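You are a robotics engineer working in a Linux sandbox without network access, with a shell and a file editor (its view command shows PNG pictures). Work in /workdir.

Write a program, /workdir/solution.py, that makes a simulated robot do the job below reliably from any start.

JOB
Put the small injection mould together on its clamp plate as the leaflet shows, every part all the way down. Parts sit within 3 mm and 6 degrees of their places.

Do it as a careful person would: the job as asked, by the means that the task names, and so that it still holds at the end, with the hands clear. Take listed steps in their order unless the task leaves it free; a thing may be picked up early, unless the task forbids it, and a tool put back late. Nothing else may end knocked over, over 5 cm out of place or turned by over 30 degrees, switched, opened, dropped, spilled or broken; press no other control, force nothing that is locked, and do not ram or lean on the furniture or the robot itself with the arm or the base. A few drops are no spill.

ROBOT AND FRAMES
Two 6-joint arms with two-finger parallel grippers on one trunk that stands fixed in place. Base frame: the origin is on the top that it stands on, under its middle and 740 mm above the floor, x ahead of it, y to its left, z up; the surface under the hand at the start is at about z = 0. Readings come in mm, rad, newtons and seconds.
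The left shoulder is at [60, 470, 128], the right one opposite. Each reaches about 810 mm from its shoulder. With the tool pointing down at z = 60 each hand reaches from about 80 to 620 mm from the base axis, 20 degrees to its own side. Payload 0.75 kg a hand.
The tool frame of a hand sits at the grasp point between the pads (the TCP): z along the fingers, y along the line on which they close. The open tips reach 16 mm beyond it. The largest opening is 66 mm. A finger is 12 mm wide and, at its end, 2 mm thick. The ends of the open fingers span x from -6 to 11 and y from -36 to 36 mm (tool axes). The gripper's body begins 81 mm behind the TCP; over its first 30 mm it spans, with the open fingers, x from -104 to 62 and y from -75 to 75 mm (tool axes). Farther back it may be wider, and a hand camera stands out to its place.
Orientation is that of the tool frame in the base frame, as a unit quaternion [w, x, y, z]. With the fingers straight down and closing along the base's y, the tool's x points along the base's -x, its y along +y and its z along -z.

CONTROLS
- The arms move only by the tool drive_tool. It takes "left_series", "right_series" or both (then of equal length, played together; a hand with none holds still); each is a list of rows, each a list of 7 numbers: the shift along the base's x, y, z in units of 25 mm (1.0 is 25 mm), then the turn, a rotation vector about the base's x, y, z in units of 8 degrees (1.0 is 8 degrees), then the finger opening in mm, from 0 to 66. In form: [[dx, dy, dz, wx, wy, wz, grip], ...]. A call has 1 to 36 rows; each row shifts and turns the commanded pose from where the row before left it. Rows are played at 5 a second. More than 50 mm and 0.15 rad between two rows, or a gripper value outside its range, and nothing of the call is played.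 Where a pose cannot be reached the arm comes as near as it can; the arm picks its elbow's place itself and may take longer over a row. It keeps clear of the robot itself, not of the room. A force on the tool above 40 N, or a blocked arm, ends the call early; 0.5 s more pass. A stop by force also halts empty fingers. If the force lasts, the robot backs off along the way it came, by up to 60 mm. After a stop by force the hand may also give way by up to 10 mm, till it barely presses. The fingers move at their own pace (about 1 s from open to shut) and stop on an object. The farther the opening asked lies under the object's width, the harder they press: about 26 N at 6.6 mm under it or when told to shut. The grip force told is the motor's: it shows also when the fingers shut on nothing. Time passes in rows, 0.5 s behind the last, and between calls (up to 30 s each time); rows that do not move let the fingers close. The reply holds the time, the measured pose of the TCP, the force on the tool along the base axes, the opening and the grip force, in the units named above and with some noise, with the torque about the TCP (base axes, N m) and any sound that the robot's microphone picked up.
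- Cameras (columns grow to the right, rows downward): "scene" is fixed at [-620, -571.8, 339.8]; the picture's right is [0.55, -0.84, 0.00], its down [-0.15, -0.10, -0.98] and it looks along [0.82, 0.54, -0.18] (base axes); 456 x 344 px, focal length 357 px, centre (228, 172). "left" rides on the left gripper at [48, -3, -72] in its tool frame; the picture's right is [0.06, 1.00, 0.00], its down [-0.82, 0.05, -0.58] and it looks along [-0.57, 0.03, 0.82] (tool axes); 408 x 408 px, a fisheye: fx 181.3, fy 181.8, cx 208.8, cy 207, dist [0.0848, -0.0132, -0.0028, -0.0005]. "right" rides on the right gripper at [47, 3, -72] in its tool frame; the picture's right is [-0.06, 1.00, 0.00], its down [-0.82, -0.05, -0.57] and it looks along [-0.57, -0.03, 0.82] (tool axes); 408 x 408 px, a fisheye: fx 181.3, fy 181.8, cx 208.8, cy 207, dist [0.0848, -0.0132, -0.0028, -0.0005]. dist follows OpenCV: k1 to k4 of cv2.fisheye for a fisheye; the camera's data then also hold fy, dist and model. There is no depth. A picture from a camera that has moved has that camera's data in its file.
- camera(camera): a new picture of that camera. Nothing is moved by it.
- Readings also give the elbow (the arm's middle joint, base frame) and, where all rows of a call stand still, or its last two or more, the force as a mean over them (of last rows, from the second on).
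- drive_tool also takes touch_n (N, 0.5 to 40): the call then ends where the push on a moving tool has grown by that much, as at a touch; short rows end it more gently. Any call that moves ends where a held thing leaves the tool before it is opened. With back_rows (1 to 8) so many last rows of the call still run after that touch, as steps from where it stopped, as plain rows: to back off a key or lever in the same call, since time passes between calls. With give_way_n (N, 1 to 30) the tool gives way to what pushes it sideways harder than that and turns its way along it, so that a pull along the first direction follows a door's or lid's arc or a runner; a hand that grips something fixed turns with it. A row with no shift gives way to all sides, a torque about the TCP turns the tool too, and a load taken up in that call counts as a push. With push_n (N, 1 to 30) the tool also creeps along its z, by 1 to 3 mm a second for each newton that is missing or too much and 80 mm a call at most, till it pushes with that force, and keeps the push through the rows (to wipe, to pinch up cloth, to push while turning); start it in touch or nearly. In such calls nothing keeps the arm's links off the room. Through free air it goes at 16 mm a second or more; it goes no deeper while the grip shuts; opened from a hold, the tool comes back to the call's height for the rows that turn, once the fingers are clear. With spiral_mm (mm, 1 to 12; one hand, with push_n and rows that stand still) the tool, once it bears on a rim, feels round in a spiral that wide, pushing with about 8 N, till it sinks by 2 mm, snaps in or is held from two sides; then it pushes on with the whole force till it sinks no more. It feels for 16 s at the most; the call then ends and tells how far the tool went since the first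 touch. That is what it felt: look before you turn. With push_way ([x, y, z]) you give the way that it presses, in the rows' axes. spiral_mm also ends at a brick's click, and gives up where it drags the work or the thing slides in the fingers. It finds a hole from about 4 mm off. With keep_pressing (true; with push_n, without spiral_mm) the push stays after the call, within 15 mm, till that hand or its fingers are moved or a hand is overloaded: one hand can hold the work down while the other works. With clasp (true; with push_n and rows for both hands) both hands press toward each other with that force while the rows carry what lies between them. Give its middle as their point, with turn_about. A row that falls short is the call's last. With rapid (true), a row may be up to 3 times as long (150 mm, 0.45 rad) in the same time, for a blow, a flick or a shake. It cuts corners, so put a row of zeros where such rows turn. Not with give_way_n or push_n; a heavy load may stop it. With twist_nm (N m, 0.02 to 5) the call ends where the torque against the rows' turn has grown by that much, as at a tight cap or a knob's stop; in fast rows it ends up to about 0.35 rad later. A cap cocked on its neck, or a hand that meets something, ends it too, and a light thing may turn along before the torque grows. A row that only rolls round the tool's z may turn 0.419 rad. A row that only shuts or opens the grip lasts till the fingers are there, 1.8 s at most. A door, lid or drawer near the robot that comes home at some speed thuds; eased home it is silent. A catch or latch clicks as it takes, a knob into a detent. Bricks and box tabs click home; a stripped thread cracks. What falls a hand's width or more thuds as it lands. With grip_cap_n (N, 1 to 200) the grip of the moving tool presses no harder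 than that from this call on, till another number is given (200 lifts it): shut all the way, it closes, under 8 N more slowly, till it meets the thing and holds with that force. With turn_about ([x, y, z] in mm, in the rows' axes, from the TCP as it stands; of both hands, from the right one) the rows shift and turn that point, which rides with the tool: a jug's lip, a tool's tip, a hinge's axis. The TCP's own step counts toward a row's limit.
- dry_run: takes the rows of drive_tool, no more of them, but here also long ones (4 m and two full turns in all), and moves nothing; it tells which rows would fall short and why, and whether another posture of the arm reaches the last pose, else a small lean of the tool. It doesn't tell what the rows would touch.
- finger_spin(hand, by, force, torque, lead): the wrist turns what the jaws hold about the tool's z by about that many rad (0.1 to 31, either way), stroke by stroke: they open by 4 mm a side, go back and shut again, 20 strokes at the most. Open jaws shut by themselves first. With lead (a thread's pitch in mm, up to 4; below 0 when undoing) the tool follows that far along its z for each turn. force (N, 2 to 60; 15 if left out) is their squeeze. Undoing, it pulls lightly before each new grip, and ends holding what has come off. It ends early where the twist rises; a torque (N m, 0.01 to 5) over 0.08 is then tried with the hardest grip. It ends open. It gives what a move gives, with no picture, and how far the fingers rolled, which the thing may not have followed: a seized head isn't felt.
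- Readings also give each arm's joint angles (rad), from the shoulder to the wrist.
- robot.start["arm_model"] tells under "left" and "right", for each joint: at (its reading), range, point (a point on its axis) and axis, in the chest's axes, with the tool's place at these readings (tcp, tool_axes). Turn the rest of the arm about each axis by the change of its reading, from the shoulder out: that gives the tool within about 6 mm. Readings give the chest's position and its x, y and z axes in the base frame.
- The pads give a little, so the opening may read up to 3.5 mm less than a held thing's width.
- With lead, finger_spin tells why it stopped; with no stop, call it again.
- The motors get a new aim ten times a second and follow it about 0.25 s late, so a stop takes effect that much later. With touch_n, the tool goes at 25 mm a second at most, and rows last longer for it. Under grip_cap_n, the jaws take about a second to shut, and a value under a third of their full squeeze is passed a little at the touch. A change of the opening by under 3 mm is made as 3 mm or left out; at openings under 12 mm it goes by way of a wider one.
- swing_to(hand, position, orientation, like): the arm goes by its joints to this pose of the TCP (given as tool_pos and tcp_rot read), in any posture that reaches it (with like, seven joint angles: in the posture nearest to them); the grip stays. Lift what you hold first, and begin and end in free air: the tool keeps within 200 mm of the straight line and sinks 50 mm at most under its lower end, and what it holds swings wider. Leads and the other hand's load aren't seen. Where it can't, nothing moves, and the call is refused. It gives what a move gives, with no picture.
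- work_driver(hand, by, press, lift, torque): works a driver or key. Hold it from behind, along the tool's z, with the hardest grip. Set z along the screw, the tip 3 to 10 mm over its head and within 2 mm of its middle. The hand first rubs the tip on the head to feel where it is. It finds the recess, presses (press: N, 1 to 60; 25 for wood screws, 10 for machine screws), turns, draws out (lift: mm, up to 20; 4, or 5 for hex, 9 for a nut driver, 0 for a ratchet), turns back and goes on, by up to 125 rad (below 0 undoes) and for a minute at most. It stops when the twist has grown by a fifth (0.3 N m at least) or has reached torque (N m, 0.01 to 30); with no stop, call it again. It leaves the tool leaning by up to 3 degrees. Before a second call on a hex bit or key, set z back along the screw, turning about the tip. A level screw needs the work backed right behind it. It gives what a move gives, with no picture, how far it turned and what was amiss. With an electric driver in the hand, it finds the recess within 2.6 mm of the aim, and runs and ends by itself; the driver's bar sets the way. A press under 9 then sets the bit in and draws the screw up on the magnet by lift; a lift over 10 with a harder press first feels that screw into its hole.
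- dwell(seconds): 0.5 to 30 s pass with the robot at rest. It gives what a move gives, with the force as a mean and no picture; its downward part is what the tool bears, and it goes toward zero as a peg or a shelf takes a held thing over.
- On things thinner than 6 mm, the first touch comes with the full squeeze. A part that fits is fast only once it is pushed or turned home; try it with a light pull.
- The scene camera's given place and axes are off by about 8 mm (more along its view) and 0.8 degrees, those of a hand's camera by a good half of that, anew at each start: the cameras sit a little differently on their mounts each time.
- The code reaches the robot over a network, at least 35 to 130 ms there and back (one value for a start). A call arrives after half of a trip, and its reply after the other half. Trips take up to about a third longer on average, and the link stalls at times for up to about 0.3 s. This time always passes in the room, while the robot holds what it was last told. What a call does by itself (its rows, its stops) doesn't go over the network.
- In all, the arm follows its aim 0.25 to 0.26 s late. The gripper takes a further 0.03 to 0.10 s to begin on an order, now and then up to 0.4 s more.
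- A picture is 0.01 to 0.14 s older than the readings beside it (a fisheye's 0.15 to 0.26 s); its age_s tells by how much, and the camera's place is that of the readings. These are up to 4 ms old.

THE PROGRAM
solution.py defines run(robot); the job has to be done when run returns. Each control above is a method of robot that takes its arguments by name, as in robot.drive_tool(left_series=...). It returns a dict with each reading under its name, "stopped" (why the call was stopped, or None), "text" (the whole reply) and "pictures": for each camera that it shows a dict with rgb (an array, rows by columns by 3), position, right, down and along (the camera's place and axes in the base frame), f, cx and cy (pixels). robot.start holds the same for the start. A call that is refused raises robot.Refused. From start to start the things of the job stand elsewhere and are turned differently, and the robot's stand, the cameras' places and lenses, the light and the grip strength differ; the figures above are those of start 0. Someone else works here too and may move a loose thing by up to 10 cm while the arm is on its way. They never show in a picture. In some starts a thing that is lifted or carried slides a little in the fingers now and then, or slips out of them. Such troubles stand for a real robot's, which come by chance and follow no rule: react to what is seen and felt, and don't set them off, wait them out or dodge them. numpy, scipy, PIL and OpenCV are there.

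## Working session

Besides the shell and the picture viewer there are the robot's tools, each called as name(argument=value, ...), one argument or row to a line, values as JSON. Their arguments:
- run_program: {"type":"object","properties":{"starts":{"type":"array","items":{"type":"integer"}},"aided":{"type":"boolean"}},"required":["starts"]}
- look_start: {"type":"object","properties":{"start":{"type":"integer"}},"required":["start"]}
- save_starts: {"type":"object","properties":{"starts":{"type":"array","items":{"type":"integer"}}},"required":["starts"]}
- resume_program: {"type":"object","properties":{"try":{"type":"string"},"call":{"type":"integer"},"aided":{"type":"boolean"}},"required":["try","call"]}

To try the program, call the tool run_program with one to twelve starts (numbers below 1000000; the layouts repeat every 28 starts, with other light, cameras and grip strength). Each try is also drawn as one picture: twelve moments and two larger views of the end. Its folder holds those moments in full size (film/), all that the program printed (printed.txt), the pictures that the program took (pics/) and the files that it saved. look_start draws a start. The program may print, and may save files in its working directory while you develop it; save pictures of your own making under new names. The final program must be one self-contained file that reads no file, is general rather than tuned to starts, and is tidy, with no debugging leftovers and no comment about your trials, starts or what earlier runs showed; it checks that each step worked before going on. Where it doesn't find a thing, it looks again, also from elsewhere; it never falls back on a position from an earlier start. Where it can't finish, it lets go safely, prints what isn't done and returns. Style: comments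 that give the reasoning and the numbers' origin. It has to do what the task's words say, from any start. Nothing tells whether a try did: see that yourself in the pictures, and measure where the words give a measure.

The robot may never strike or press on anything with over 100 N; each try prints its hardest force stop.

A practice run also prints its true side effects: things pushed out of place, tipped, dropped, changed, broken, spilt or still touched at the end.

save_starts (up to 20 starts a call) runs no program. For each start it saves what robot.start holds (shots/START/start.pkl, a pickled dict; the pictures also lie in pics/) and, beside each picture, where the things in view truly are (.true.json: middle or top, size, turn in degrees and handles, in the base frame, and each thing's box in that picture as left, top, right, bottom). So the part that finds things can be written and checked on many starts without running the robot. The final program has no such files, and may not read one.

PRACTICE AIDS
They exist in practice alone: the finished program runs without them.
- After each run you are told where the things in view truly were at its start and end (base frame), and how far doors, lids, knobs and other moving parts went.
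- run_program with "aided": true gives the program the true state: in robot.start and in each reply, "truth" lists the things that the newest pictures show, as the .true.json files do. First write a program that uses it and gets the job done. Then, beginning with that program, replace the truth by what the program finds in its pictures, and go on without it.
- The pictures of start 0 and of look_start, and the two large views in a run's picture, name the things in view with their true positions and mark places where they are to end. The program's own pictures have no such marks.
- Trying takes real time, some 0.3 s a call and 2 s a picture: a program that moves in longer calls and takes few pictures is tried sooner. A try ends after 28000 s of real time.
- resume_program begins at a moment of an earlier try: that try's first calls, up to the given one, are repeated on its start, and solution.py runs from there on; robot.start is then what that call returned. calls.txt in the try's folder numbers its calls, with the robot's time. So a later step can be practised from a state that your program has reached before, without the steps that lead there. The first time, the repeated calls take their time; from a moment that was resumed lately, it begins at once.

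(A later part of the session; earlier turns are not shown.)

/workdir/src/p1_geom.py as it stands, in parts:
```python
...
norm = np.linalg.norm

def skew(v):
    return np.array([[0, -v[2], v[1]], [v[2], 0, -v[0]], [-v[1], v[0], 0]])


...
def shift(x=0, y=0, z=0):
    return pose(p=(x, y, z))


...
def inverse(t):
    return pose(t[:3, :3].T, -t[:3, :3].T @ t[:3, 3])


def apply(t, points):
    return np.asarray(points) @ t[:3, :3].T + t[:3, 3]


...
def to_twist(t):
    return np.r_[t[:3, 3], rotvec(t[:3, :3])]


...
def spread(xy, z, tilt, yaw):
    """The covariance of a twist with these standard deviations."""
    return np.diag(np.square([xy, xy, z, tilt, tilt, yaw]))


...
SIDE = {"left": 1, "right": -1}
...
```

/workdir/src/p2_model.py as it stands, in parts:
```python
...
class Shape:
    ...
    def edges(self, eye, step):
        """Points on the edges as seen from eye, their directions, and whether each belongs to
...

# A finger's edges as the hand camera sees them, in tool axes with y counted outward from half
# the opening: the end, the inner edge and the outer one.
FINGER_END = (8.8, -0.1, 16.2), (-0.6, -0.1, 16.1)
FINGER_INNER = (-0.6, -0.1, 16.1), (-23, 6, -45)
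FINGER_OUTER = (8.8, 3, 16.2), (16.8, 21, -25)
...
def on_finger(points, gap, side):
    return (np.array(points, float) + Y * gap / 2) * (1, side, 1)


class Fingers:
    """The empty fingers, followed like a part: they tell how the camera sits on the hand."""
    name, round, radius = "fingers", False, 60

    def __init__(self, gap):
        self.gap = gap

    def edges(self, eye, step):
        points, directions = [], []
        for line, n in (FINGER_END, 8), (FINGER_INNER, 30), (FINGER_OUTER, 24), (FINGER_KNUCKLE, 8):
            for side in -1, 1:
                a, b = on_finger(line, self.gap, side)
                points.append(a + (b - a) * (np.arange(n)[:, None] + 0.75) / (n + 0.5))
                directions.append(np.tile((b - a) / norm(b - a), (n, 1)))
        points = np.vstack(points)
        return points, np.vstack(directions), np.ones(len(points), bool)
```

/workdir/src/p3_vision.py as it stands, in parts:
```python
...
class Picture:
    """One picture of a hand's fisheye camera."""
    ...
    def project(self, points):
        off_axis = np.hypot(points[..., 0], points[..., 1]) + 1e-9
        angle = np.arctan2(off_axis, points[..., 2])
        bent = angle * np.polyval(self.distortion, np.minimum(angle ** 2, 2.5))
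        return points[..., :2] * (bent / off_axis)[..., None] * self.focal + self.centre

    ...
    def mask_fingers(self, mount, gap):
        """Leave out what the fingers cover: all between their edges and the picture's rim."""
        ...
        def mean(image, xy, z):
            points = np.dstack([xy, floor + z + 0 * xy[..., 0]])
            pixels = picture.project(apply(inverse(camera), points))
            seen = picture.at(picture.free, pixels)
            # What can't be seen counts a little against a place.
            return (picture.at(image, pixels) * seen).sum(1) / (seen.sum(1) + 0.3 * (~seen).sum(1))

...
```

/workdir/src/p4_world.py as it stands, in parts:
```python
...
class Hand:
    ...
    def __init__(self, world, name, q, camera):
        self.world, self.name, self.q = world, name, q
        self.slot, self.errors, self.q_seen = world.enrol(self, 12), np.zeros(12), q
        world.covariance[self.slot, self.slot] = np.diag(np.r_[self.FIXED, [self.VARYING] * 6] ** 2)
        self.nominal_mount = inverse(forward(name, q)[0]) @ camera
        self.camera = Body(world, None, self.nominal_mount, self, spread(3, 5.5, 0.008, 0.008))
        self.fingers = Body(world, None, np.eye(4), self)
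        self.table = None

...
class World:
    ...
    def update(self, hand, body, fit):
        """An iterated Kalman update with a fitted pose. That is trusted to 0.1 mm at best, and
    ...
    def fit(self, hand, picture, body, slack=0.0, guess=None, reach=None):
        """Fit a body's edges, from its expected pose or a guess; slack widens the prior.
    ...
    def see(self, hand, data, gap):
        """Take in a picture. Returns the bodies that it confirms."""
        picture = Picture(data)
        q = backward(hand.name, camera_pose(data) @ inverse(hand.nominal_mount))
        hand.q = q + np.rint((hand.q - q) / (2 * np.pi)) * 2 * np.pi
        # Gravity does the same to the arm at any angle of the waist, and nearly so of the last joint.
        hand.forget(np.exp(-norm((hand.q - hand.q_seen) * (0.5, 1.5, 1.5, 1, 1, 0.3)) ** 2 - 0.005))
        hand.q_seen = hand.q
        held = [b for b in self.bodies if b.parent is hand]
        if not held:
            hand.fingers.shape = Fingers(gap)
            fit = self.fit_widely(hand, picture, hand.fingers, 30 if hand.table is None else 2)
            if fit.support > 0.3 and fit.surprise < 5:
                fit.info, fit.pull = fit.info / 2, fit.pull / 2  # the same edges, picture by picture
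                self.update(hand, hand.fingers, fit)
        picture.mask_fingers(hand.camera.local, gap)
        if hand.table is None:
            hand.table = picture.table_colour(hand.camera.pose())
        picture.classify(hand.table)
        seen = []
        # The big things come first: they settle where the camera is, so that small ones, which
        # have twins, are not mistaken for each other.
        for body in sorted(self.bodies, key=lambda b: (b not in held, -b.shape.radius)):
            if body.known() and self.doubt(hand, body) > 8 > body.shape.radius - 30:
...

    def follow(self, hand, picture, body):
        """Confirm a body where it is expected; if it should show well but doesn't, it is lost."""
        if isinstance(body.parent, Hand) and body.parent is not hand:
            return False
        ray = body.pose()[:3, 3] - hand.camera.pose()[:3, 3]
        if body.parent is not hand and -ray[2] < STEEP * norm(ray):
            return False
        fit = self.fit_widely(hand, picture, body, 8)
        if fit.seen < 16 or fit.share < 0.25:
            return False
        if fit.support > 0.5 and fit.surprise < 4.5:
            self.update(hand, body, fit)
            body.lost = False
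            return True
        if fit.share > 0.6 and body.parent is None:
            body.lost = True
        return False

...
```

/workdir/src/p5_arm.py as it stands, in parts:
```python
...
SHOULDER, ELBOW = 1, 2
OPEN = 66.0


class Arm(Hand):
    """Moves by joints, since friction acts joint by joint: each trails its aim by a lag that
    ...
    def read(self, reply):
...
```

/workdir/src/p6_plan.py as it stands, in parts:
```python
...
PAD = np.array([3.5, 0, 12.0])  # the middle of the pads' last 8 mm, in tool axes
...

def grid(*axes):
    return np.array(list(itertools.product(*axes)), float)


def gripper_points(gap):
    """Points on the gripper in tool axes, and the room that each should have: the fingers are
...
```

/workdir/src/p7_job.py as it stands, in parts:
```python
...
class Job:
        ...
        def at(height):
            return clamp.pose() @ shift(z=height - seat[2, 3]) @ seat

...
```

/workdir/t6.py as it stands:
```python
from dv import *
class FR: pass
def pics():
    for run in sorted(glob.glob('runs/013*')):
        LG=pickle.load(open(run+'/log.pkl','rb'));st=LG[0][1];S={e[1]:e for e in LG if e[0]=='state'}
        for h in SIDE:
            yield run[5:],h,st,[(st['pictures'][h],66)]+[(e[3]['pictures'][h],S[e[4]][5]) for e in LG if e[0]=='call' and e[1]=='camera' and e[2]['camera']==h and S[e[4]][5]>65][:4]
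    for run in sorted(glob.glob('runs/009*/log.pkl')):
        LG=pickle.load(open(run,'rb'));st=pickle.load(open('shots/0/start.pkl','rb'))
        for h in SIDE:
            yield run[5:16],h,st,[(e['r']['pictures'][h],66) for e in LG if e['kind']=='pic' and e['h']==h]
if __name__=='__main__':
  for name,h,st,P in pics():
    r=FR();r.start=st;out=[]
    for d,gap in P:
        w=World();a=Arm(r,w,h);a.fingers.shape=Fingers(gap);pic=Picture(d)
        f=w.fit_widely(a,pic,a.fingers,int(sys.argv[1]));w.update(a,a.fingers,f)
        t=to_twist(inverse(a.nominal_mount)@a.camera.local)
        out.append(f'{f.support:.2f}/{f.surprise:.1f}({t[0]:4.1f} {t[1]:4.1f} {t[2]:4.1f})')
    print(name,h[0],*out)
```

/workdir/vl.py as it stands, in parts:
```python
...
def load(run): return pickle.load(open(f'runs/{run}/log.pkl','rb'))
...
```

View /workdir/v/a.png

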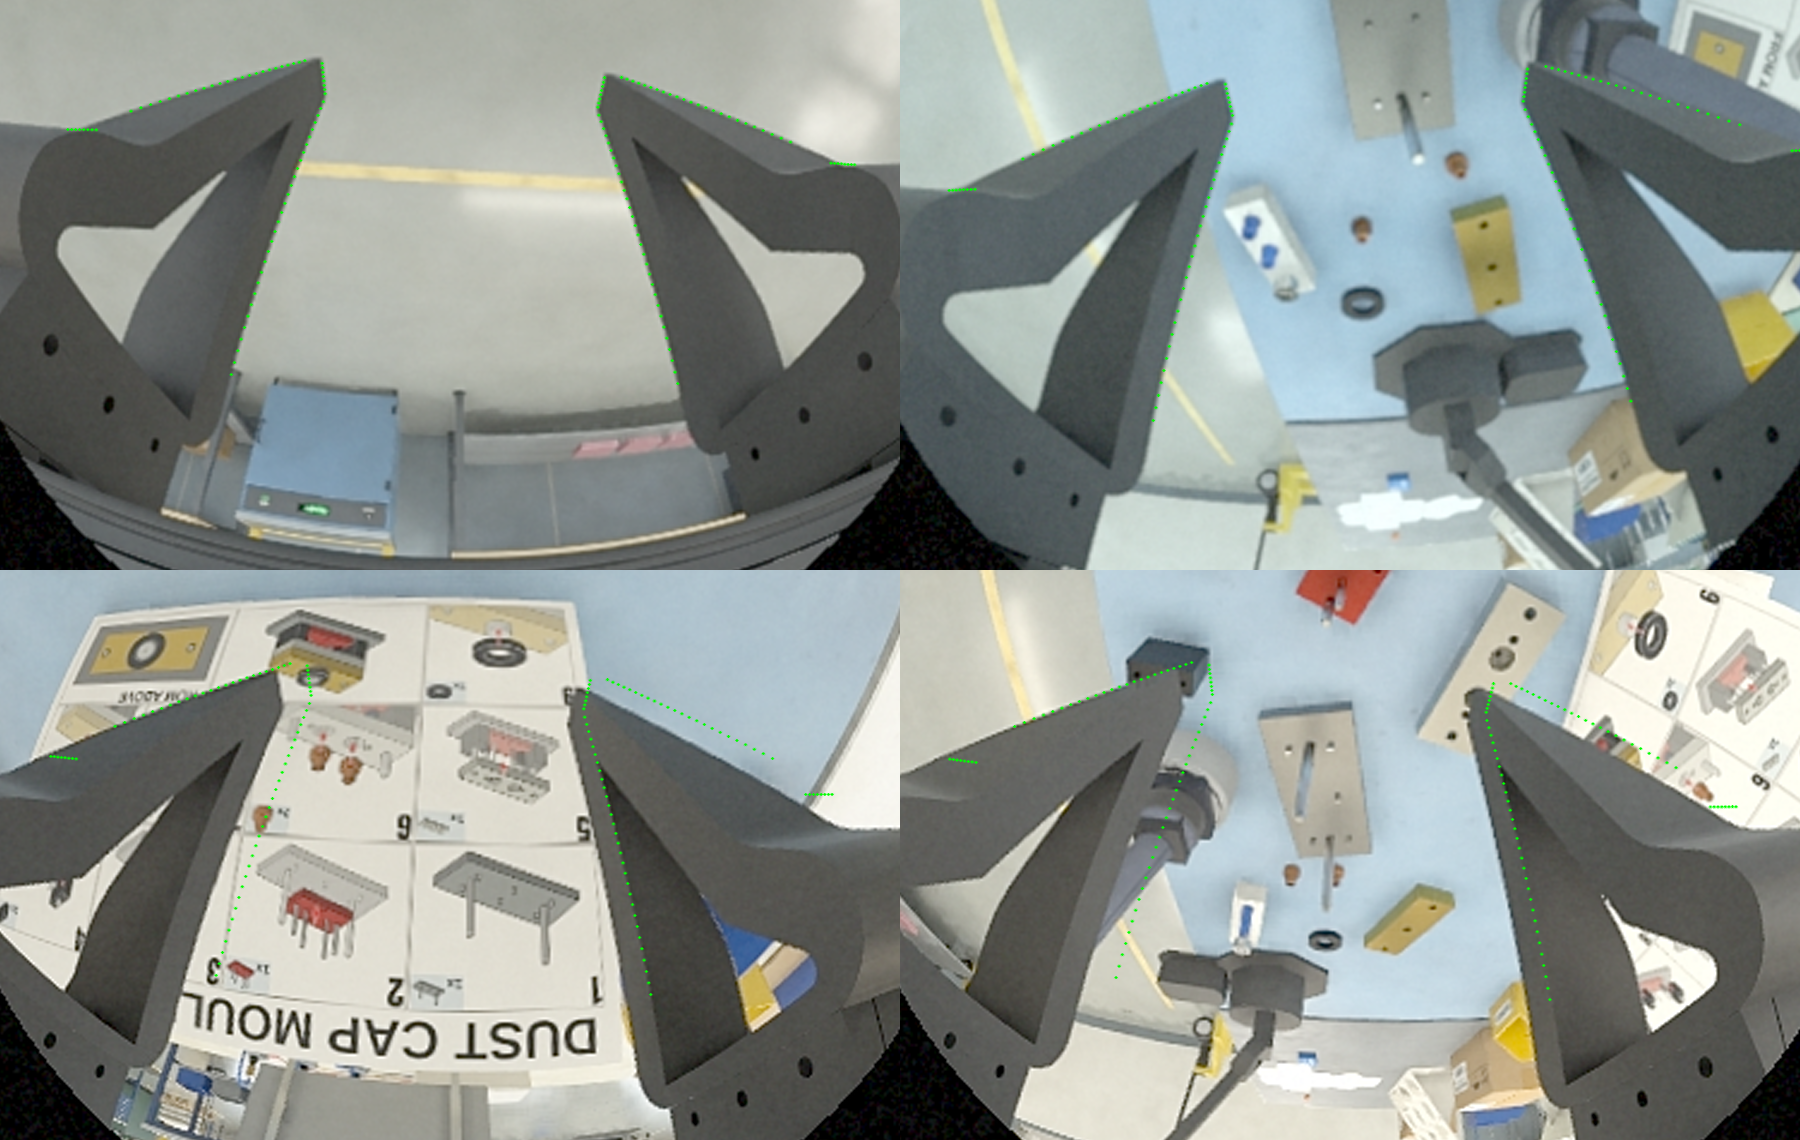

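```bash
cd /workdir && cat > t8.py <<'E'
from t6 import *
def coarse(pic, mount, gap):
    """camera mount guess"""
    pts, dirs, _ = Fingers(gap).edges(None, None)
    logs = cv2.GaussianBlur(np.log(pic.rgb.mean(2)+8), (0,0), 1.0)
    best=None
    centre=np.zeros(3)
    base=apply(inverse(mount), pts); along=dirs@mount[:3,:3]
    u=pic.project(base); t=pic.project(base+0.1*along)-u; t/=norm(t,axis=1)[:,None]; n=t[:,::-1]*(-1,1)
    # outward: away from finger's interior
    inner=np.array([pic.project(apply(inverse(mount), on_finger((3,8,-10),gap,np.sign(p[1])))) for p in pts])
    n*=np.sign(((u-inner)*n).sum(1))[:,None]
    for size,k in (2.0,7),(0.8,3):
        G=centre+grid(*[np.arange(-k,k+1)*size]*2,np.arange(-k,k+1)*size*1.5)
        U=pic.project(base[None]-G[:,None])
        m=1+size*1.2
        s=np.clip(pic.at(logs,U+m*n)-pic.at(logs,U-m*n),-.1,.4).mean(1)
        centre=G[s.argmax()]
    return mount@shift(*centre), s.max()
if __name__=='__main__':
  for name,h,st,P in pics():
    r=FR();r.start=st;out=[]
    for d,gap in P:
        w=World();a=Arm(r,w,h);a.fingers.shape=Fingers(gap);pic=Picture(d)
        m,s=coarse(pic,a.nominal_mount,gap)
        f=w.fit(a,pic,a.fingers,guess=inverse(m),reach=4);w.update(a,a.fingers,f)
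        t=to_twist(inverse(a.nominal_mount)@a.camera.local)
        tip=apply(a.nominal_mount@inverse(a.camera.local),PAD)-PAD
        out.append(f'{s:.2f} {f.support:.2f}/{f.surprise:.1f}({tip[0]:4.1f} {tip[1]:4.1f} {tip[2]:4.1f})')
    print(name,h[0],*out)
E
sed -i 's/for line, n in (FINGER_END, 8), (FINGER_INNER, 30), (FINGER_OUTER, 24), (FINGER_KNUCKLE, 8):/for line, n in (FINGER_END, 8), (FINGER_INNER, 30), (FINGER_OUTER, 24):/; /^FINGER_KNUCKLE/d' src/p2_model.py; time python3 t8.py
```

```text
013_start12 l 0.40 0.97/2.0( 1.6  3.0 -3.4) 0.39 0.93/2.0( 1.6  3.0 -3.4) 0.38 0.97/2.0( 1.6  3.0 -3.3)
013_start12 r 0.40 0.97/2.3( 2.6  2.1  4.0) 0.40 0.97/2.3( 2.6  2.1  4.0) 0.36 0.93/2.3( 2.5  2.1  4.1) 0.34 0.91/2.4( 2.5  2.2  4.3) 0.34 0.95/2.3( 2.6  2.1  4.4)
013_start2 l 0.40 0.97/1.9( 1.7 -0.1  4.5) 0.39 0.95/2.0( 1.7 -0.1  4.6) 0.38 0.91/1.9( 1.7 -0.1  4.5) 0.33 0.97/2.0( 1.7 -0.1  4.9) 0.32 0.97/1.9( 1.8 -0.1  4.7)
013_start2 r 0.40 0.97/1.8( 4.2  4.0 -0.3) 0.34 0.85/1.8( 4.2  3.9 -0.2) 0.36 0.87/1.8( 4.1  3.9  0.0) 0.36 0.94/1.8( 4.1  4.0 -0.1) 0.36 0.95/1.8( 4.1  3.9 -0.2)
013_start3 l 0.39 0.93/3.6(-5.3 -8.1 -5.0) 0.40 0.96/3.6(-5.2 -8.1 -5.0) 0.33 0.58/7.3(-0.7 -11.1 -15.8) 0.37 0.95/3.6(-5.3 -8.1 -5.0) 0.34 0.87/3.6(-5.2 -8.1 -5.0)
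013_start3 r 0.40 0.96/1.6(-4.4 -3.2  5.0) 0.34 0.93/1.6(-4.3 -3.2  5.1) 0.37 0.70/3.9(-1.2  0.3 -3.9)
013_start6 l 0.35 0.96/2.2(-3.8 -0.0  9.5) 0.39 0.89/2.3(-3.8 -0.0  9.5) 0.37 0.78/2.3(-0.7 -3.2 -0.1) 0.36 0.77/2.2(-0.6 -3.2 -0.2) 0.35 0.96/2.3(-3.9  0.0  9.9)
013_start6 r 0.39 0.97/1.5(-3.1 -1.4  5.6) 0.38 0.96/1.4(-3.1 -1.5  5.8) 0.36 0.91/1.6(-3.1 -1.5  5.7) 0.39 0.96/1.5(-3.1 -1.4  5.7) 0.37 0.88/1.5(-3.0 -1.5  5.6)
009_start28 l 0.32 0.59/5.7( 2.4 -7.3 -13.9) 0.35 0.91/1.8(-1.2 -4.1 -3.8) 0.40 0.97/1.9(-1.2 -4.1 -3.9) 0.33 0.95/1.8(-1.2 -4.1 -3.8)
009_start28 r 0.37 0.93/1.6(-0.6 -0.3  6.8) 0.31 0.62/3.3( 2.6  3.1 -3.2) 0.40 0.97/1.6(-0.6 -0.3  6.6) 0.34 0.87/1.6(-0.6 -0.3  6.9)
009_start29 l 0.39 0.95/1.8(-5.5 -2.5  3.8) 0.39 0.87/1.8(-5.5 -2.5  3.8) 0.40 0.93/1.8(-5.5 -2.5  3.8) 0.35 0.94/1.8(-5.5 -2.5  3.8)
009_start29 r 0.38 0.96/1.1(-0.1 -1.9 -1.4) 0.38 0.96/1.1(-0.1 -1.9 -1.5) 0.40 0.97/1.1(-0.1 -1.9 -1.5) 0.37 0.88/1.1(-0.1 -1.9 -1.5)
009_start30 l 0.39 0.89/1.6( 3.3 -2.0  0.7) 0.34 0.85/1.6( 3.3 -2.0  0.9) 0.35 0.97/1.6( 3.3 -2.0  1.0) 0.38 0.90/1.6( 3.3 -2.0  0.7)
009_start30 r 0.37 0.89/1.5(-3.0  3.7  2.9) 0.34 0.91/1.5(-3.0  3.7  2.8) 0.40 0.96/1.5(-3.0  3.7  2.7) 0.35 0.89/1.5(-3.0  3.6  2.8)
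009_start31 l 0.34 0.57/5.3( 0.5 -4.6 -13.4) 0.35 0.89/2.4(-3.2 -1.3 -3.9) 0.40 0.96/2.4(-3.2 -1.2 -4.0) 0.31 0.86/2.2(-3.2 -1.3 -3.9)
009_start31 r 0.40 0.97/1.6( 3.2  0.0 -2.0) 0.34 0.92/1.7( 3.1 -0.0 -1.7) 0.39 0.97/1.6( 3.2  0.0 -2.0) 0.36 0.91/1.6( 3.2 -0.0 -1.9)
009_start32 l
009_start32 r
009_start33 l 0.40 0.93/2.0(-4.1 -4.9  2.3) 0.37 0.90/2.0(-4.1 -4.9  2.5) 0.38 0.93/2.0(-4.1 -4.9  2.3) 0.34 0.65/5.6(-0.2 -8.0 -8.2)
009_start33 r 0.37 0.97/2.3( 2.2  1.8  0.8) 0.32 0.60/3.9( 5.7  5.2 -9.7) 0.40 0.95/2.4( 2.2  1.9  0.6) 0.36 0.97/2.3( 2.2  1.9  0.8)
009_start34 l
009_start34 r
009_start35 l
009_start35 r
009_start36 l 0.36 0.95/1.7( 2.6 -3.9 -0.2) 0.35 0.89/1.7( 2.6 -3.9 -0.4) 0.37 0.94/1.7( 2.6 -3.9 -0.3) 0.35 0.93/1.6( 2.6 -3.9 -0.3)
009_start36 r 0.35 0.58/3.9( 4.2  3.3 -7.3) 0.35 0.92/1.1( 1.2 -0.1  2.6) 0.40 0.97/1.0( 1.2 -0.0  2.4) 0.36 0.89/1.1( 1.2 -0.1  2.5)
009_start37 l 0.38 0.97/1.4( 0.4 -2.3 -3.4) 0.38 0.92/1.4( 0.4 -2.3 -3.5) 0.40 0.97/1.4( 0.4 -2.3 -3.6) 0.29 0.57/5.4( 3.8 -5.6 -13.5)
009_start37 r 0.37 0.94/1.8(-1.6  3.4  4.8) 0.35 0.85/1.8(-1.5  3.4  4.9) 0.40 0.94/1.7(-1.5  3.5  4.7) 0.37 0.91/1.9(-1.5  3.4  4.7)
009_start38 l
009_start38 r
009_start39 l 0.39 0.93/1.8( 1.6  1.9  1.6) 0.34 0.74/2.0( 1.6  1.9  1.6) 0.35 0.97/1.8( 1.7  1.9  1.9) 0.37 0.86/2.0( 1.6  1.9  1.6)
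009_start39 r 0.37 0.96/1.9( 5.1  0.3  1.0) 0.34 0.61/1.9( 4.9  0.3  0.8) 0.40 0.92/1.8( 5.1  0.3  0.8) 0.37 0.87/1.9( 5.1  0.3  0.8)
real	0m7.252s
user	0m6.263s
sys	0m0.626s
```

```bash
cd /workdir && python3 - <<'E'
import re
p='src/p2_model.py';s=open(p).read()
a=s.index('class Fingers:')
s=s[:a]+'''class Fingers:
    """The empty fingers, followed like a part: they tell how the camera sits on the hand."""
    name, round, radius = "fingers", False, 60

    def __init__(self, gap):
        points, directions, inward = [], [], []
        for line, n, into in (FINGER_END, 8, Y), (FINGER_INNER, 30, Y), (FINGER_OUTER, 24, -X):
            for side in -1, 1:
                a, b = on_finger(line, gap, side)
                points.append(a + (b - a) * (np.arange(n)[:, None] + 0.75) / (n + 0.5))
                directions += [(b - a) / norm(b - a)] * n
                inward += [into * (1, side, 1)] * n
        self.points, self.directions, self.inward = map(np.vstack, (points, directions, inward))

    def edges(self, eye, step):
        return self.points, self.directions, np.ones(len(self.points), bool)

    def guesses(self, picture, mount):
        """For each of several depths of the camera, the pose that best has the dark fingers
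        inside these edges and something lighter outside."""
        light = cv2.GaussianBlur(np.log(picture.rgb.mean(2) + 8), (0, 0), 1.0)
        steps = np.arange(-14, 14.1, 1.0)
        for depth in range(-18, 19, 3):
            moves = grid(steps, steps, [depth])
            inside, outside = (picture.at(light, picture.project(
                apply(inverse(mount), self.points + k * self.inward) - moves[:, None])) for k in (1.2, -1.2))
            yield inverse(mount @ shift(*moves[np.clip(outside - inside, -0.1, 0.4).mean(1).argmax()]))
'''
open(p,'w').write(s)
p='src/p6_plan.py';s=open(p).read()
g='''def grid(*axes):
    return np.array(list(itertools.product(*axes)), float)


'''
s=s.replace(g,'');open(p,'w').write(s)
p='src/p1_geom.py';s=open(p).read()
s=s.replace('def skew(v):',g+'def skew(v):');open(p,'w').write(s)
p='src/p4_world.py';s=open(p).read()
a=s.index("        if not held:\n            hand.fingers.shape");b=s.index("        picture.mask_fingers(hand.camera.local, gap)")
s=s[:a]+"        if not held and gap > OPEN - 2:\n            self.see_fingers(hand, picture, gap)\n"+s[b:]
s=s.replace('''    def follow(self, hand, picture, body):''','''    def see_fingers(self, hand, picture, gap):
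        """Settle how the camera sits on the hand. That doesn't change, so one clear view does."""
        if hand.fingers.shape is None:
            hand.fingers.shape = Fingers(gap)
            fit = max((self.fit(hand, picture, hand.fingers, guess=guess, reach=3.5)
                       for guess in hand.fingers.shape.guesses(picture, hand.nominal_mount)),
                      key=lambda f: f.support)
            if fit.support > 0.84:
                self.update(hand, hand.fingers, fit)
            else:
                hand.fingers.shape = None

    def follow(self, hand, picture, body):''')
s=s.replace("spread(3, 5.5, 0.008, 0.008)","spread(3.5, 5.5, 0.008, 0.008)")
open(p,'w').write(s)
p='src/p5_arm.py';s=open(p).read()
s=s.replace("OPEN = 66.0\n","");open(p,'w').write(s)
p='src/p2_model.py';s=open(p).read()
s=s.replace("# A finger's edges as","OPEN = 66.0\n\n# A finger's edges as");open(p,'w').write(s)
E
cat > t8.py <<'E'
from t6 import *
def allp():
    yield from pics()
    for i in range(32):
        st=pickle.load(open(f'shots/{i}/start.pkl','rb'))
        for h in SIDE: yield f'shot{i}',h,st,[(st['pictures'][h],st[h+'_finger_gap'])]
for name,h,st,P in allp():
    r=FR();r.start=st;out=[]
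    for d,gap in P:
        w=World();a=Arm(r,w,h);pic=Picture(d)
        w.see_fingers(a,pic,gap)
        tip=apply(a.nominal_mount@inverse(a.camera.local),PAD)-PAD
        out.append(f'({tip[0]:4.1f} {tip[1]:4.1f} {tip[2]:4.1f})' if a.fingers.shape else '--')
    if name.startswith('shot'): print(*out,end=' ')
    elif out: print(name,h[0],*out)
E
time python3 t8.py
```

```text
013_start12 l ( 1.6  3.0 -3.4) ( 1.6  3.0 -3.4) ( 1.6  3.0 -3.4)
013_start12 r ( 2.6  2.1  4.0) ( 2.6  2.1  4.0) ( 2.5  2.1  4.2) ( 2.5  2.2  4.4) ( 2.6  2.1  4.4)
013_start2 l ( 1.7 -0.1  4.5) ( 1.7 -0.1  4.6) ( 1.7 -0.1  4.5) ( 1.7 -0.1  4.9) ( 1.8 -0.1  4.7)
013_start2 r ( 4.2  4.0 -0.3) ( 4.2  3.9 -0.2) ( 4.1  3.9  0.1) ( 4.1  4.0 -0.1) ( 4.1  3.9 -0.2)
013_start3 l (-5.3 -8.1 -5.1) (-5.2 -8.1 -5.1) (-5.2 -8.1 -5.0) (-5.3 -8.1 -5.0) (-5.2 -8.1 -5.0)
013_start3 r (-4.4 -3.2  5.0) (-4.3 -3.2  5.1) (-4.4 -3.2  5.1)
013_start6 l (-3.8 -0.0  9.5) (-3.8 -0.0  9.6) (-3.8 -0.0  9.8) (-3.9  0.0  9.8) (-3.9  0.0  9.9)
013_start6 r (-3.1 -1.4  5.6) (-3.1 -1.5  5.8) (-3.1 -1.5  5.7) (-3.1 -1.4  5.7) (-3.0 -1.5  5.6)
009_start28 l (-1.3 -4.1 -3.8) (-1.2 -4.1 -3.8) (-1.2 -4.1 -3.9) (-1.2 -4.1 -3.8)
009_start28 r (-0.7 -0.3  6.8) (-0.7 -0.3  7.0) (-0.6 -0.3  6.6) (-0.6 -0.3  6.9)
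009_start29 l (-5.5 -2.5  3.8) (-5.5 -2.5  3.8) (-5.5 -2.5  3.8) (-5.5 -2.5  3.8)
009_start29 r (-0.1 -1.9 -1.4) (-0.1 -1.9 -1.5) (-0.1 -1.9 -1.5) (-0.1 -1.9 -1.5)
009_start30 l ( 3.3 -2.0  0.7) ( 3.3 -2.0  0.9) ( 3.3 -2.0  1.0) ( 3.3 -2.0  0.7)
009_start30 r (-3.0  3.7  2.9) (-3.0  3.7  2.8) (-3.0  3.7  2.7) (-3.0  3.6  2.8)
009_start31 l (-3.2 -1.2 -3.7) (-3.2 -1.3 -3.9) (-3.2 -1.2 -4.0) --
009_start31 r ( 3.2  0.0 -2.0) ( 3.1 -0.0 -1.7) ( 3.2  0.0 -2.0) ( 3.2 -0.0 -1.9)
009_start33 l (-4.0 -4.9  2.3) (-4.1 -4.9  2.5) (-4.1 -4.9  2.3) --
009_start33 r ( 2.2  1.8  0.8) ( 2.2  1.8  1.0) ( 2.2  1.9  0.6) ( 2.2  1.9  0.8)
009_start36 l ( 2.6 -3.9 -0.2) ( 2.6 -3.9 -0.4) ( 2.6 -3.9 -0.3) ( 2.6 -3.9 -0.3)
009_start36 r -- ( 1.2 -0.1  2.6) ( 1.2 -0.0  2.4) ( 1.2 -0.1  2.5)
009_start37 l ( 0.4 -2.3 -3.5) ( 0.4 -2.3 -3.5) ( 0.4 -2.3 -3.6) ( 0.4 -2.3 -3.3)
009_start37 r (-1.6  3.4  4.9) (-1.5  3.4  4.9) (-1.5  3.5  4.7) (-1.5  3.5  4.7)
009_start39 l ( 1.6  1.9  1.6) -- ( 1.7  1.9  1.9) ( 1.6  1.9  1.7)
009_start39 r ( 5.1  0.3  1.0) -- ( 5.1  0.3  0.9) ( 5.1  0.3  0.8)
(-1.4 -1.0  0.7) ( 3.2  0.5  2.0) ( 3.4 -2.0 -2.9) ( 7.6  0.9 -3.4) ( 1.7 -0.1  4.5) ( 4.2  4.0 -0.3) (-5.2 -8.1 -5.2) (-4.3 -3.2  4.9) ( 0.3  1.2 -5.5) (-2.1 -3.9  3.9) (-5.3 -6.4  4.5) (-6.5 -4.4  8.5) (-3.9 -0.0  9.7) (-3.1 -1.4  5.7) (-2.8  0.3  2.0) -- (-7.5 -2.7  4.6) ( 7.7 -0.7 -6.0) (-6.2 -7.6 -4.2) ( 1.5  2.6 -5.5) ( 5.0  2.2 -0.3) (-5.1 -0.6  4.0) ( 2.8  0.9 -1.9) ( 3.6 -4.2 -4.6) ( 1.6  3.0 -3.4) ( 2.6  2.1  4.0) (-8.3 -3.8  7.8) ( 0.5  1.6  3.2) ( 0.8 -0.2 -5.0) ( 9.4 -2.2 -3.2) (-4.9 -1.6 -0.0) ( 1.5 -0.2 -1.4) (-3.6  1.7  1.7) ( 2.5  0.5 -5.0) (-7.9 -2.3 -6.8) ( 6.1 -2.2 -5.8) (-0.1  0.4 -0.4) (-0.2  3.0 -1.2) (-3.3  2.3 -3.1) (-0.4 -4.0 -5.7) (-4.4 -1.8 -3.5) (-4.6 -1.0  9.6) (-0.1 -1.6 -1.4) ( 2.3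  4.5 -2.8) ( 4.2  4.8 -8.0) ( 3.4  0.7  2.3) ( 4.6  0.8 -9.7) (-3.2  8.5  3.3) ( 1.1  1.1  8.0) ( 2.7  2.9 -7.3) ( 3.3 -1.8 -7.6) ( 0.3 -3.4  1.9) (-0.8 -2.8 -0.1) (-2.3 -4.0  5.0) (-6.1 -0.6  4.1) ( 2.6  2.4 -1.0) (-1.0 -4.3 -3.9) (-0.3 -0.7  6.4) (-5.5 -3.0  3.9) ( 0.2 -2.2 -1.3) ( 3.2 -2.5  0.7) (-2.6  3.5  2.5) (-3.4 -1.6 -4.0) ( 3.2  0.1 -2.0) 
real	0m43.341s
user	0m40.701s
sys	0m1.569s
```

```bash
cd /workdir && cat lay.py | head -40; python3 - <<'E'
import json,glob
names={}
for i in range(28):
    T={}
    for f in glob.glob(f'shots/{i}/pics/*.true.json'):
        j=json.load(open(f))
        for t in (j if isinstance(j,list) else j.get('things',[])):
            T[t['name']]=t
    for n in T: names[n]=names.get(n,0)+1
    for n,t in T.items():
        if 'leaf' in n: print(i,{k:v for k,v in t.items() if k not in('box','name')})
print(names)
E
```

```text
import pickle,json,numpy as np
def layout(s):
    T={}
    for c in ['scene','left','right']:
        for t in json.load(open(f'shots/{s}/pics/000_{c}.true.json'))['things']:
            T[(t['name'],tuple(t['centre']))]=t
    return list(T.values())
if __name__=='__main__':
    names=set()
    for s in range(28):
        L=layout(s)
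        names|={t['name'] for t in L}
        ab={'mould clamp plate':'CL','ejector pin plate':'ej','spacer block':'sp','core plate':'co','cavity plate':'ca','core insert':'in','locating ring':'ri','sprue bush':'bu','return spring':'s'}
        out=[]
        for n,a in ab.items():
            for t in L:
                if t['name']==n: out.append(f"{a}({t['centre'][0]:.0f},{t['centre'][1]:.0f}"+(f",{t['yaw']:.0f})" if a in('CL','ej','sp','co','ca','bu') else ')'))
        lf=[t for t in L if 'leaf' in t['name'] or 'sheet' in t['name'] or 'card' in t['name']]
        print(s,' '.join(out),[(t['centre'],t['yaw']) for t in lf])
    print(names)
3 {'centre': [456.0, 64.0, 133.0], 'size': [420.0, 193.0, 265.0], 'yaw': -85.0, 'tilt': 0, 'foot_top_z': [0.0, 265.0]}
6 {'centre': [458.0, 13.0, 133.0], 'size': [420.0, 193.0, 265.0], 'yaw': -92.0, 'tilt': 0, 'foot_top_z': [0.0, 265.0]}
7 {'centre': [458.0, 50.0, 133.0], 'size': [420.0, 193.0, 265.0], 'yaw': -89.0, 'tilt': 0, 'foot_top_z': [0.0, 265.0]}
8 {'centre': [469.0, 95.0, 133.0], 'size': [420.0, 193.0, 265.0], 'yaw': -95.0, 'tilt': 0, 'foot_top_z': [0.0, 265.0]}
9 {'centre': [412.0, -136.0, 133.0], 'size': [420.0, 193.0, 265.0], 'yaw': -104.0, 'tilt': 0, 'foot_top_z': [0.0, 265.0]}
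10 {'centre': [474.0, 24.0, 133.0], 'size': [420.0, 193.0, 265.0], 'yaw': -102.0, 'tilt': 0, 'foot_top_z': [0.0, 265.0]}
16 {'centre': [460.0, 155.0, 133.0], 'size': [420.0, 193.0, 265.0], 'yaw': -95.0, 'tilt': 0, 'foot_top_z': [0.0, 265.0]}
17 {'centre': [430.0, 117.0, 133.0], 'size': [420.0, 193.0, 265.0], 'yaw': -93.0, 'tilt': 0, 'foot_top_z': [0.0, 265.0]}
18 {'centre': [469.0, -4.0, 133.0], 'size': [420.0, 193.0, 265.0], 'yaw': -100.0, 'tilt': 0, 'foot_top_z': [0.0, 265.0]}
19 {'centre': [471.0, 114.0, 133.0], 'size': [420.0, 193.0, 265.0], 'yaw': -103.0, 'tilt': 0, 'foot_top_z': [0.0, 265.0]}
20 {'centre': [450.0, 115.0, 133.0], 'size': [420.0, 193.0, 265.0], 'yaw': -91.0, 'tilt': 0, 'foot_top_z': [0.0, 265.0]}
21 {'centre': [380.0, 116.0, 133.0], 'size': [420.0, 193.0, 265.0], 'yaw': -85.0, 'tilt': 0, 'foot_top_z': [0.0, 265.0]}
27 {'centre': [475.0, -7.0, 133.0], 'size': [420.0, 193.0, 265.0], 'yaw': -93.0, 'tilt': 0, 'foot_top_z': [0.0, 265.0]}
{'mould clamp plate': 28, 'spacer block': 28, 'ejector pin plate': 28, 'return spring': 28, 'core plate': 28, 'core insert': 28, 'cavity plate': 28, 'sprue bush': 28, 'locating ring': 28, 'sensor cover': 4, 'brass bush': 7, 'parts block': 17, 'mould leaflet': 13, 'parts bin': 2}
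```

```bash
cd /workdir && grep -h -E "^(miss|engaged|lowered|released|verify|pick|PLAN)" runs/013_start{2,6}/notes.txt | cut -c1-110; grep -h ODD runs/013_start2/notes.txt | cut -c1-260 | head -5
```

```text
PLAN ejector pin plate 0.00 right pitch 0.00 at [ 140.58 -274.48] clamp [133.92  -2.97]
pick miss 0.31
pick off [-2.38  0.34  0.15 -0.01  1.22  0.03]
miss 0.08 height 5.59
engaged True -3.14 [ 0.  -1.4 -0.4]
lowered False 0.94 [0.5 4.1 4.5]
released 1.03 [-0.3 -3.7 -1.5]
verify True [-0.12 -0.2   0.18  1.01  0.18  0.08]
PLAN return spring 38.00 left pitch 0.00 at [266.63 163.93] clamp [133.67  -2.75]
pick miss 1.31
pick off [-0.39 -0.94  0.51 -0.09 -0.38  0.07]
miss 0.15 height 7.65
engaged True -5.30 [-0.8  2.9  1. ]
lowered False -0.87 [ 0.7 -2.2  4.5]
released -0.88 [ 0.  -3.1  0.7]
verify True [ 0.11 -0.07 -0.21  0.07  0.07  0.  ]
PLAN return spring -38.00 left pitch 0.00 at [256.72 200.74] clamp [133.27  -4.45]
pick miss 0.78
pick off [ 1.22 -0.49  0.22  0.36 -0.39  0.51]
miss 0.47 height 5.12
engaged True -6.24 [0.4 0.4 1.8]
lowered False -1.52 [-1.1  4.3 -1.7]
released -1.53 [ 0.8 -0.5  0.3]
verify True [ 0.22  0.05 -0.18  0.1   0.05 -0.  ]
PLAN spacer block 62.00 right pitch 8.00 at [ 236.29 -128.07] clamp [133.5   -4.95]
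pick miss 1.48
pick off [-0.11  0.87 -1.    0.3   0.46 -0.15]
miss 0.95 height -1.12
engaged True -2.23 [-0.8 -0.4 -2.9]
lowered True 0.72 [-0.5 -3.1  0.9]
released 0.70 [-0.1  2.1  2.9]
verify True [-0.01  0.29  0.31 -0.16  0.   -0.32]
PLAN spacer block -62.00 right pitch 0.00 at [ 246.52 -210.22] clamp [133.53  -4.59]
pick miss 0.88
pick off [0.67 0.24 0.99 0.09 0.34 0.39]
miss 0.34 height 5.04
engaged True -8.12 [ 0.4 -4.3 -5.1]
lowered False 0.18 [-0.8 -0.2  3.5]
released 0.14 [ 0.7  3.  -0.7]
verify True [ 0.06  0.12  0.3  -0.09  0.    0.01]
PLAN core plate 0.00 right pitch 0.00 at [  13.41 -162.27] clamp [133.41  -4.3 ]
pick miss 0.99
pick off [-1.72 -0.8   0.61 -0.12  0.55  0.14]
PLAN ejector pin plate 0.00 left pitch 0.00 at [117.71 206.97] clamp [164.75  16.38]
pick miss 0.26
pick off [ 0.54  0.16  0.04 -0.02 -0.46  0.07]
miss 0.44 height 8.57
engaged True -4.59 [ 0.   3.1 -1.3]
lowered False 0.67 [-0.8  3.2 -0.7]
released 1.49 [-0.9  5.2 -0.7]
verify True [-0.36 -0.58  0.49 -0.42  0.1   0.14]
PLAN return spring 38.00 right pitch 8.00 at [  17.36 -199.92] clamp [166.1   14.81]
pick miss 1.11
pick off [-0.24  1.62  0.35  0.34 -0.64 -0.13]
miss 2.22 height 15.30
engaged True -5.38 [-1.2 -2.6  0.6]
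lowered False -0.11 [-0.7 -1.1 -2.1]
released 3.85 [-0.6 -6.9  0.1]
verify True [ 0.34 -0.11 -0.24  0.14  0.39  0.  ]
PLAN return spring -38.00 right pitch 0.00 at [   9.49 -234.22] clamp [167.08  17.15]
pick miss 1.48
pick off [ 5.24  3.49 -1.91  0.43 -1.17 -0.19]
miss 1.14 height 13.44
engaged True -5.64 [ 0.  -4.1 -0.4]
lowered False 0.84 [-0.8 -2.  -0.9]
released 1.30 [-1.2 -3.5 -0.7]
verify True [ 0.56 -0.32 -0.24  0.14  0.34 -0.  ]
PLAN spacer block 62.00 left pitch 0.00 at [ 33.3  268.72] clamp [167.49  18.42]
pick miss 1.36
pick off [ 3.59 -0.75  0.56 -0.27 -1.02 -0.12]
miss 0.42 height 0.65
engaged True -3.09 [ 1.8 -0.4 -1.3]
lowered False 0.94 [ 1.1 -1.4  5.9]
released 1.00 [ 0.1  2.  -0.8]
verify True [-0.01  0.19  0.4  -0.07 -0.03  0.16]
PLAN spacer block -62.00 left pitch 8.00 at [ 74.38 104.52] clamp [167.49  17.27]
pick miss 0.81
pick off [ 1.44  1.05  1.07 -0.21 -0.2  -0.06]
miss 0.12 height 5.68
engaged True -0.37 [-1.1  3.4 -2.5]
lowered False 1.47 [-0.2 -0.2  5.4]
released 2.11 [-1.2  5.8 -0.7]
verify True [-0.41 -0.26  0.72 -0.08 -0.26  0.02]
PLAN core plate 0.00 left pitch 0.00 at [244.46 265.91] clamp [167.86  16.78]
pick miss 0.94
pick off [-0.43  0.97  0.75  0.45 -0.19 -0.13]
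ODD 40 stopped in row 6 (right hand): the force on the tool changed by as much as was asked; the commanded pose now lies on the row's line, as far along as the tool got ["stopped in row 6 (right hand): the force on the tool changed by as much as was asked; the
ODD 76 stopped in row 16 (left hand): the force on the tool changed by as much as was asked; the commanded pose now lies on the row's line, as far along as the tool got ["stopped in row 16 (left hand): the force on the tool changed by as much as was asked; the
ODD 102 stopped in row 15 (left hand): the force on the tool changed by as much as was asked; the commanded pose now lies on the row's line, as far along as the tool got ["stopped in row 15 (left hand): the force on the tool changed by as much as was asked; th
ODD 160 stopped in row 24 (right hand): the force on the tool changed by as much as was asked; the commanded pose now lies on the row's line, as far along as the tool got ["stopped in row 24 (right hand): the force on the tool changed by as much as was asked; 
```

```bash
cd /workdir && cat mv2.py; grep -n -E "look|miss|pick off|PLAN" runs/013_start6/notes.txt | sed -n 14,44p | cut -c1-150
```

```text
from dv import *
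LG=pickle.load(open(f'runs/{sys.argv[1]}/log.pkl','rb'));a,b=map(int,sys.argv[2:4]);n=0;last={}
f=lambda v:' '.join(f'{x:6.1f}' for x in v)
for e in LG:
    if e[0]=='call': n=e[4];r=e[3];kw=e[2]
    if e[0]=='move':
        _,h,t,q,aim,lag,args=e
        if a<=n<=b and h in last: print(f'{n:3d} {len(kw[h+"_series"])} daim',f((aim-last[h][1])*1e3),'| dq',f((q-last[h][0])*1e3),'| lag',f((q-aim)*1e3),r['time_s'])
        last[h]=q,aim
18:miss 0.44 height 8.57
23:  look 43 l clpl:0.77/1.8 ejpl:0.91/3.2 spbl:0.90/1.0
25:PLAN return spring 38.00 right pitch 8.00 at [  17.36 -199.92] clamp [166.1   14.81]
26:  look 47 r pabl:0.99/1.5 lori:0.93/0.7 spbu:0.74/0.6 coin:0.93/0.6 coin:0.87/1.2 resp:0.73/1.3 resp:0.88/1.6
27:  look 49 r pabl:0.96/1.0 spbu:0.81/1.5 resp:0.74/1.0 resp:0.84/0.8
28:pick miss 1.11
29:pick off [-0.24  1.62  0.35  0.34 -0.64 -0.13]
30:  look 55 r resp:0.83/2.6 pabl:0.99/1.2 lori:0.91/1.4 spbu:0.63/0.9 coin:0.81/1.0 resp:0.77/0.8
32:  look 57 r resp:0.90/1.5 clpl:0.93/1.9 ejpl:0.88/2.2
34:  look 62 r resp:0.85/1.3 clpl:0.67/1.8 ejpl:0.93/1.1 spbl:0.75/1.1
36:  look 66 r resp:0.71/0.6 clpl:0.76/3.0 ejpl:0.94/2.6 spbl:0.73/0.9
38:miss 2.22 height 15.30
43:  look 78 r clpl:0.71/0.8 ejpl:0.72/1.3 spbl:0.81/0.5 resp:0.94/1.5
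45:PLAN return spring -38.00 right pitch 0.00 at [   9.49 -234.22] clamp [167.08  17.15]
46:  look 81 r pabl:0.99/1.1 lori:0.97/1.3 spbu:0.77/0.9 coin:0.87/0.4 coin:0.76/1.5 resp:0.88/1.0
47:  look 83 r pabl:0.96/1.4 spbu:0.73/0.6 resp:0.79/1.1
48:pick miss 1.48
49:pick off [ 5.24  3.49 -1.91  0.43 -1.17 -0.19]
50:  look 89 r resp:0.68/2.6 pabl:0.99/3.4 lori:0.92/0.7 spbu:0.84/1.4 coin:0.62/0.3 coin?:0.63/4.8
52:  look 91 r resp:0.55/0.7 clpl:0.90/1.9 capl:0.84/0.9 ejpl:0.77/1.2 coin:0.54/1.8
54:  look 102 r resp:0.61/1.2 clpl:0.94/1.6 capl:0.61/0.9 ejpl:0.84/1.5 spbl:0.98/1.0 coin:0.69/2.7 coin:0.95/0.8
56:  look 111 r resp:0.71/0.7 clpl:0.80/1.5 ejpl:0.75/1.4 coin:0.95/1.0
58:miss 1.14 height 13.44
63:  look 126 r clpl:0.73/1.7 capl:0.79/2.0 ejpl:0.84/2.0 coin:0.85/1.1 coin:0.99/0.7 resp:0.92/2.0
65:PLAN spacer block 62.00 left pitch 0.00 at [ 33.3  268.72] clamp [167.49  18.42]
66:  look 130 l copl:0.99/0.9 spbl:0.98/1.2 spbl:0.89/1.1
67:  look 132 l spbl:0.93/1.7
68:pick miss 1.36
69:pick off [ 3.59 -0.75  0.56 -0.27 -1.02 -0.12]
70:  look 139 l spbl:0.99/0.7 copl:0.99/0.6 spbl:0.99/1.0
72:  look 141 l spbl:0.97/0.2 clpl:0.95/1.2 copl:0.78/2.6 spbl:0.86/0.6 resp:0.76/1.9
```

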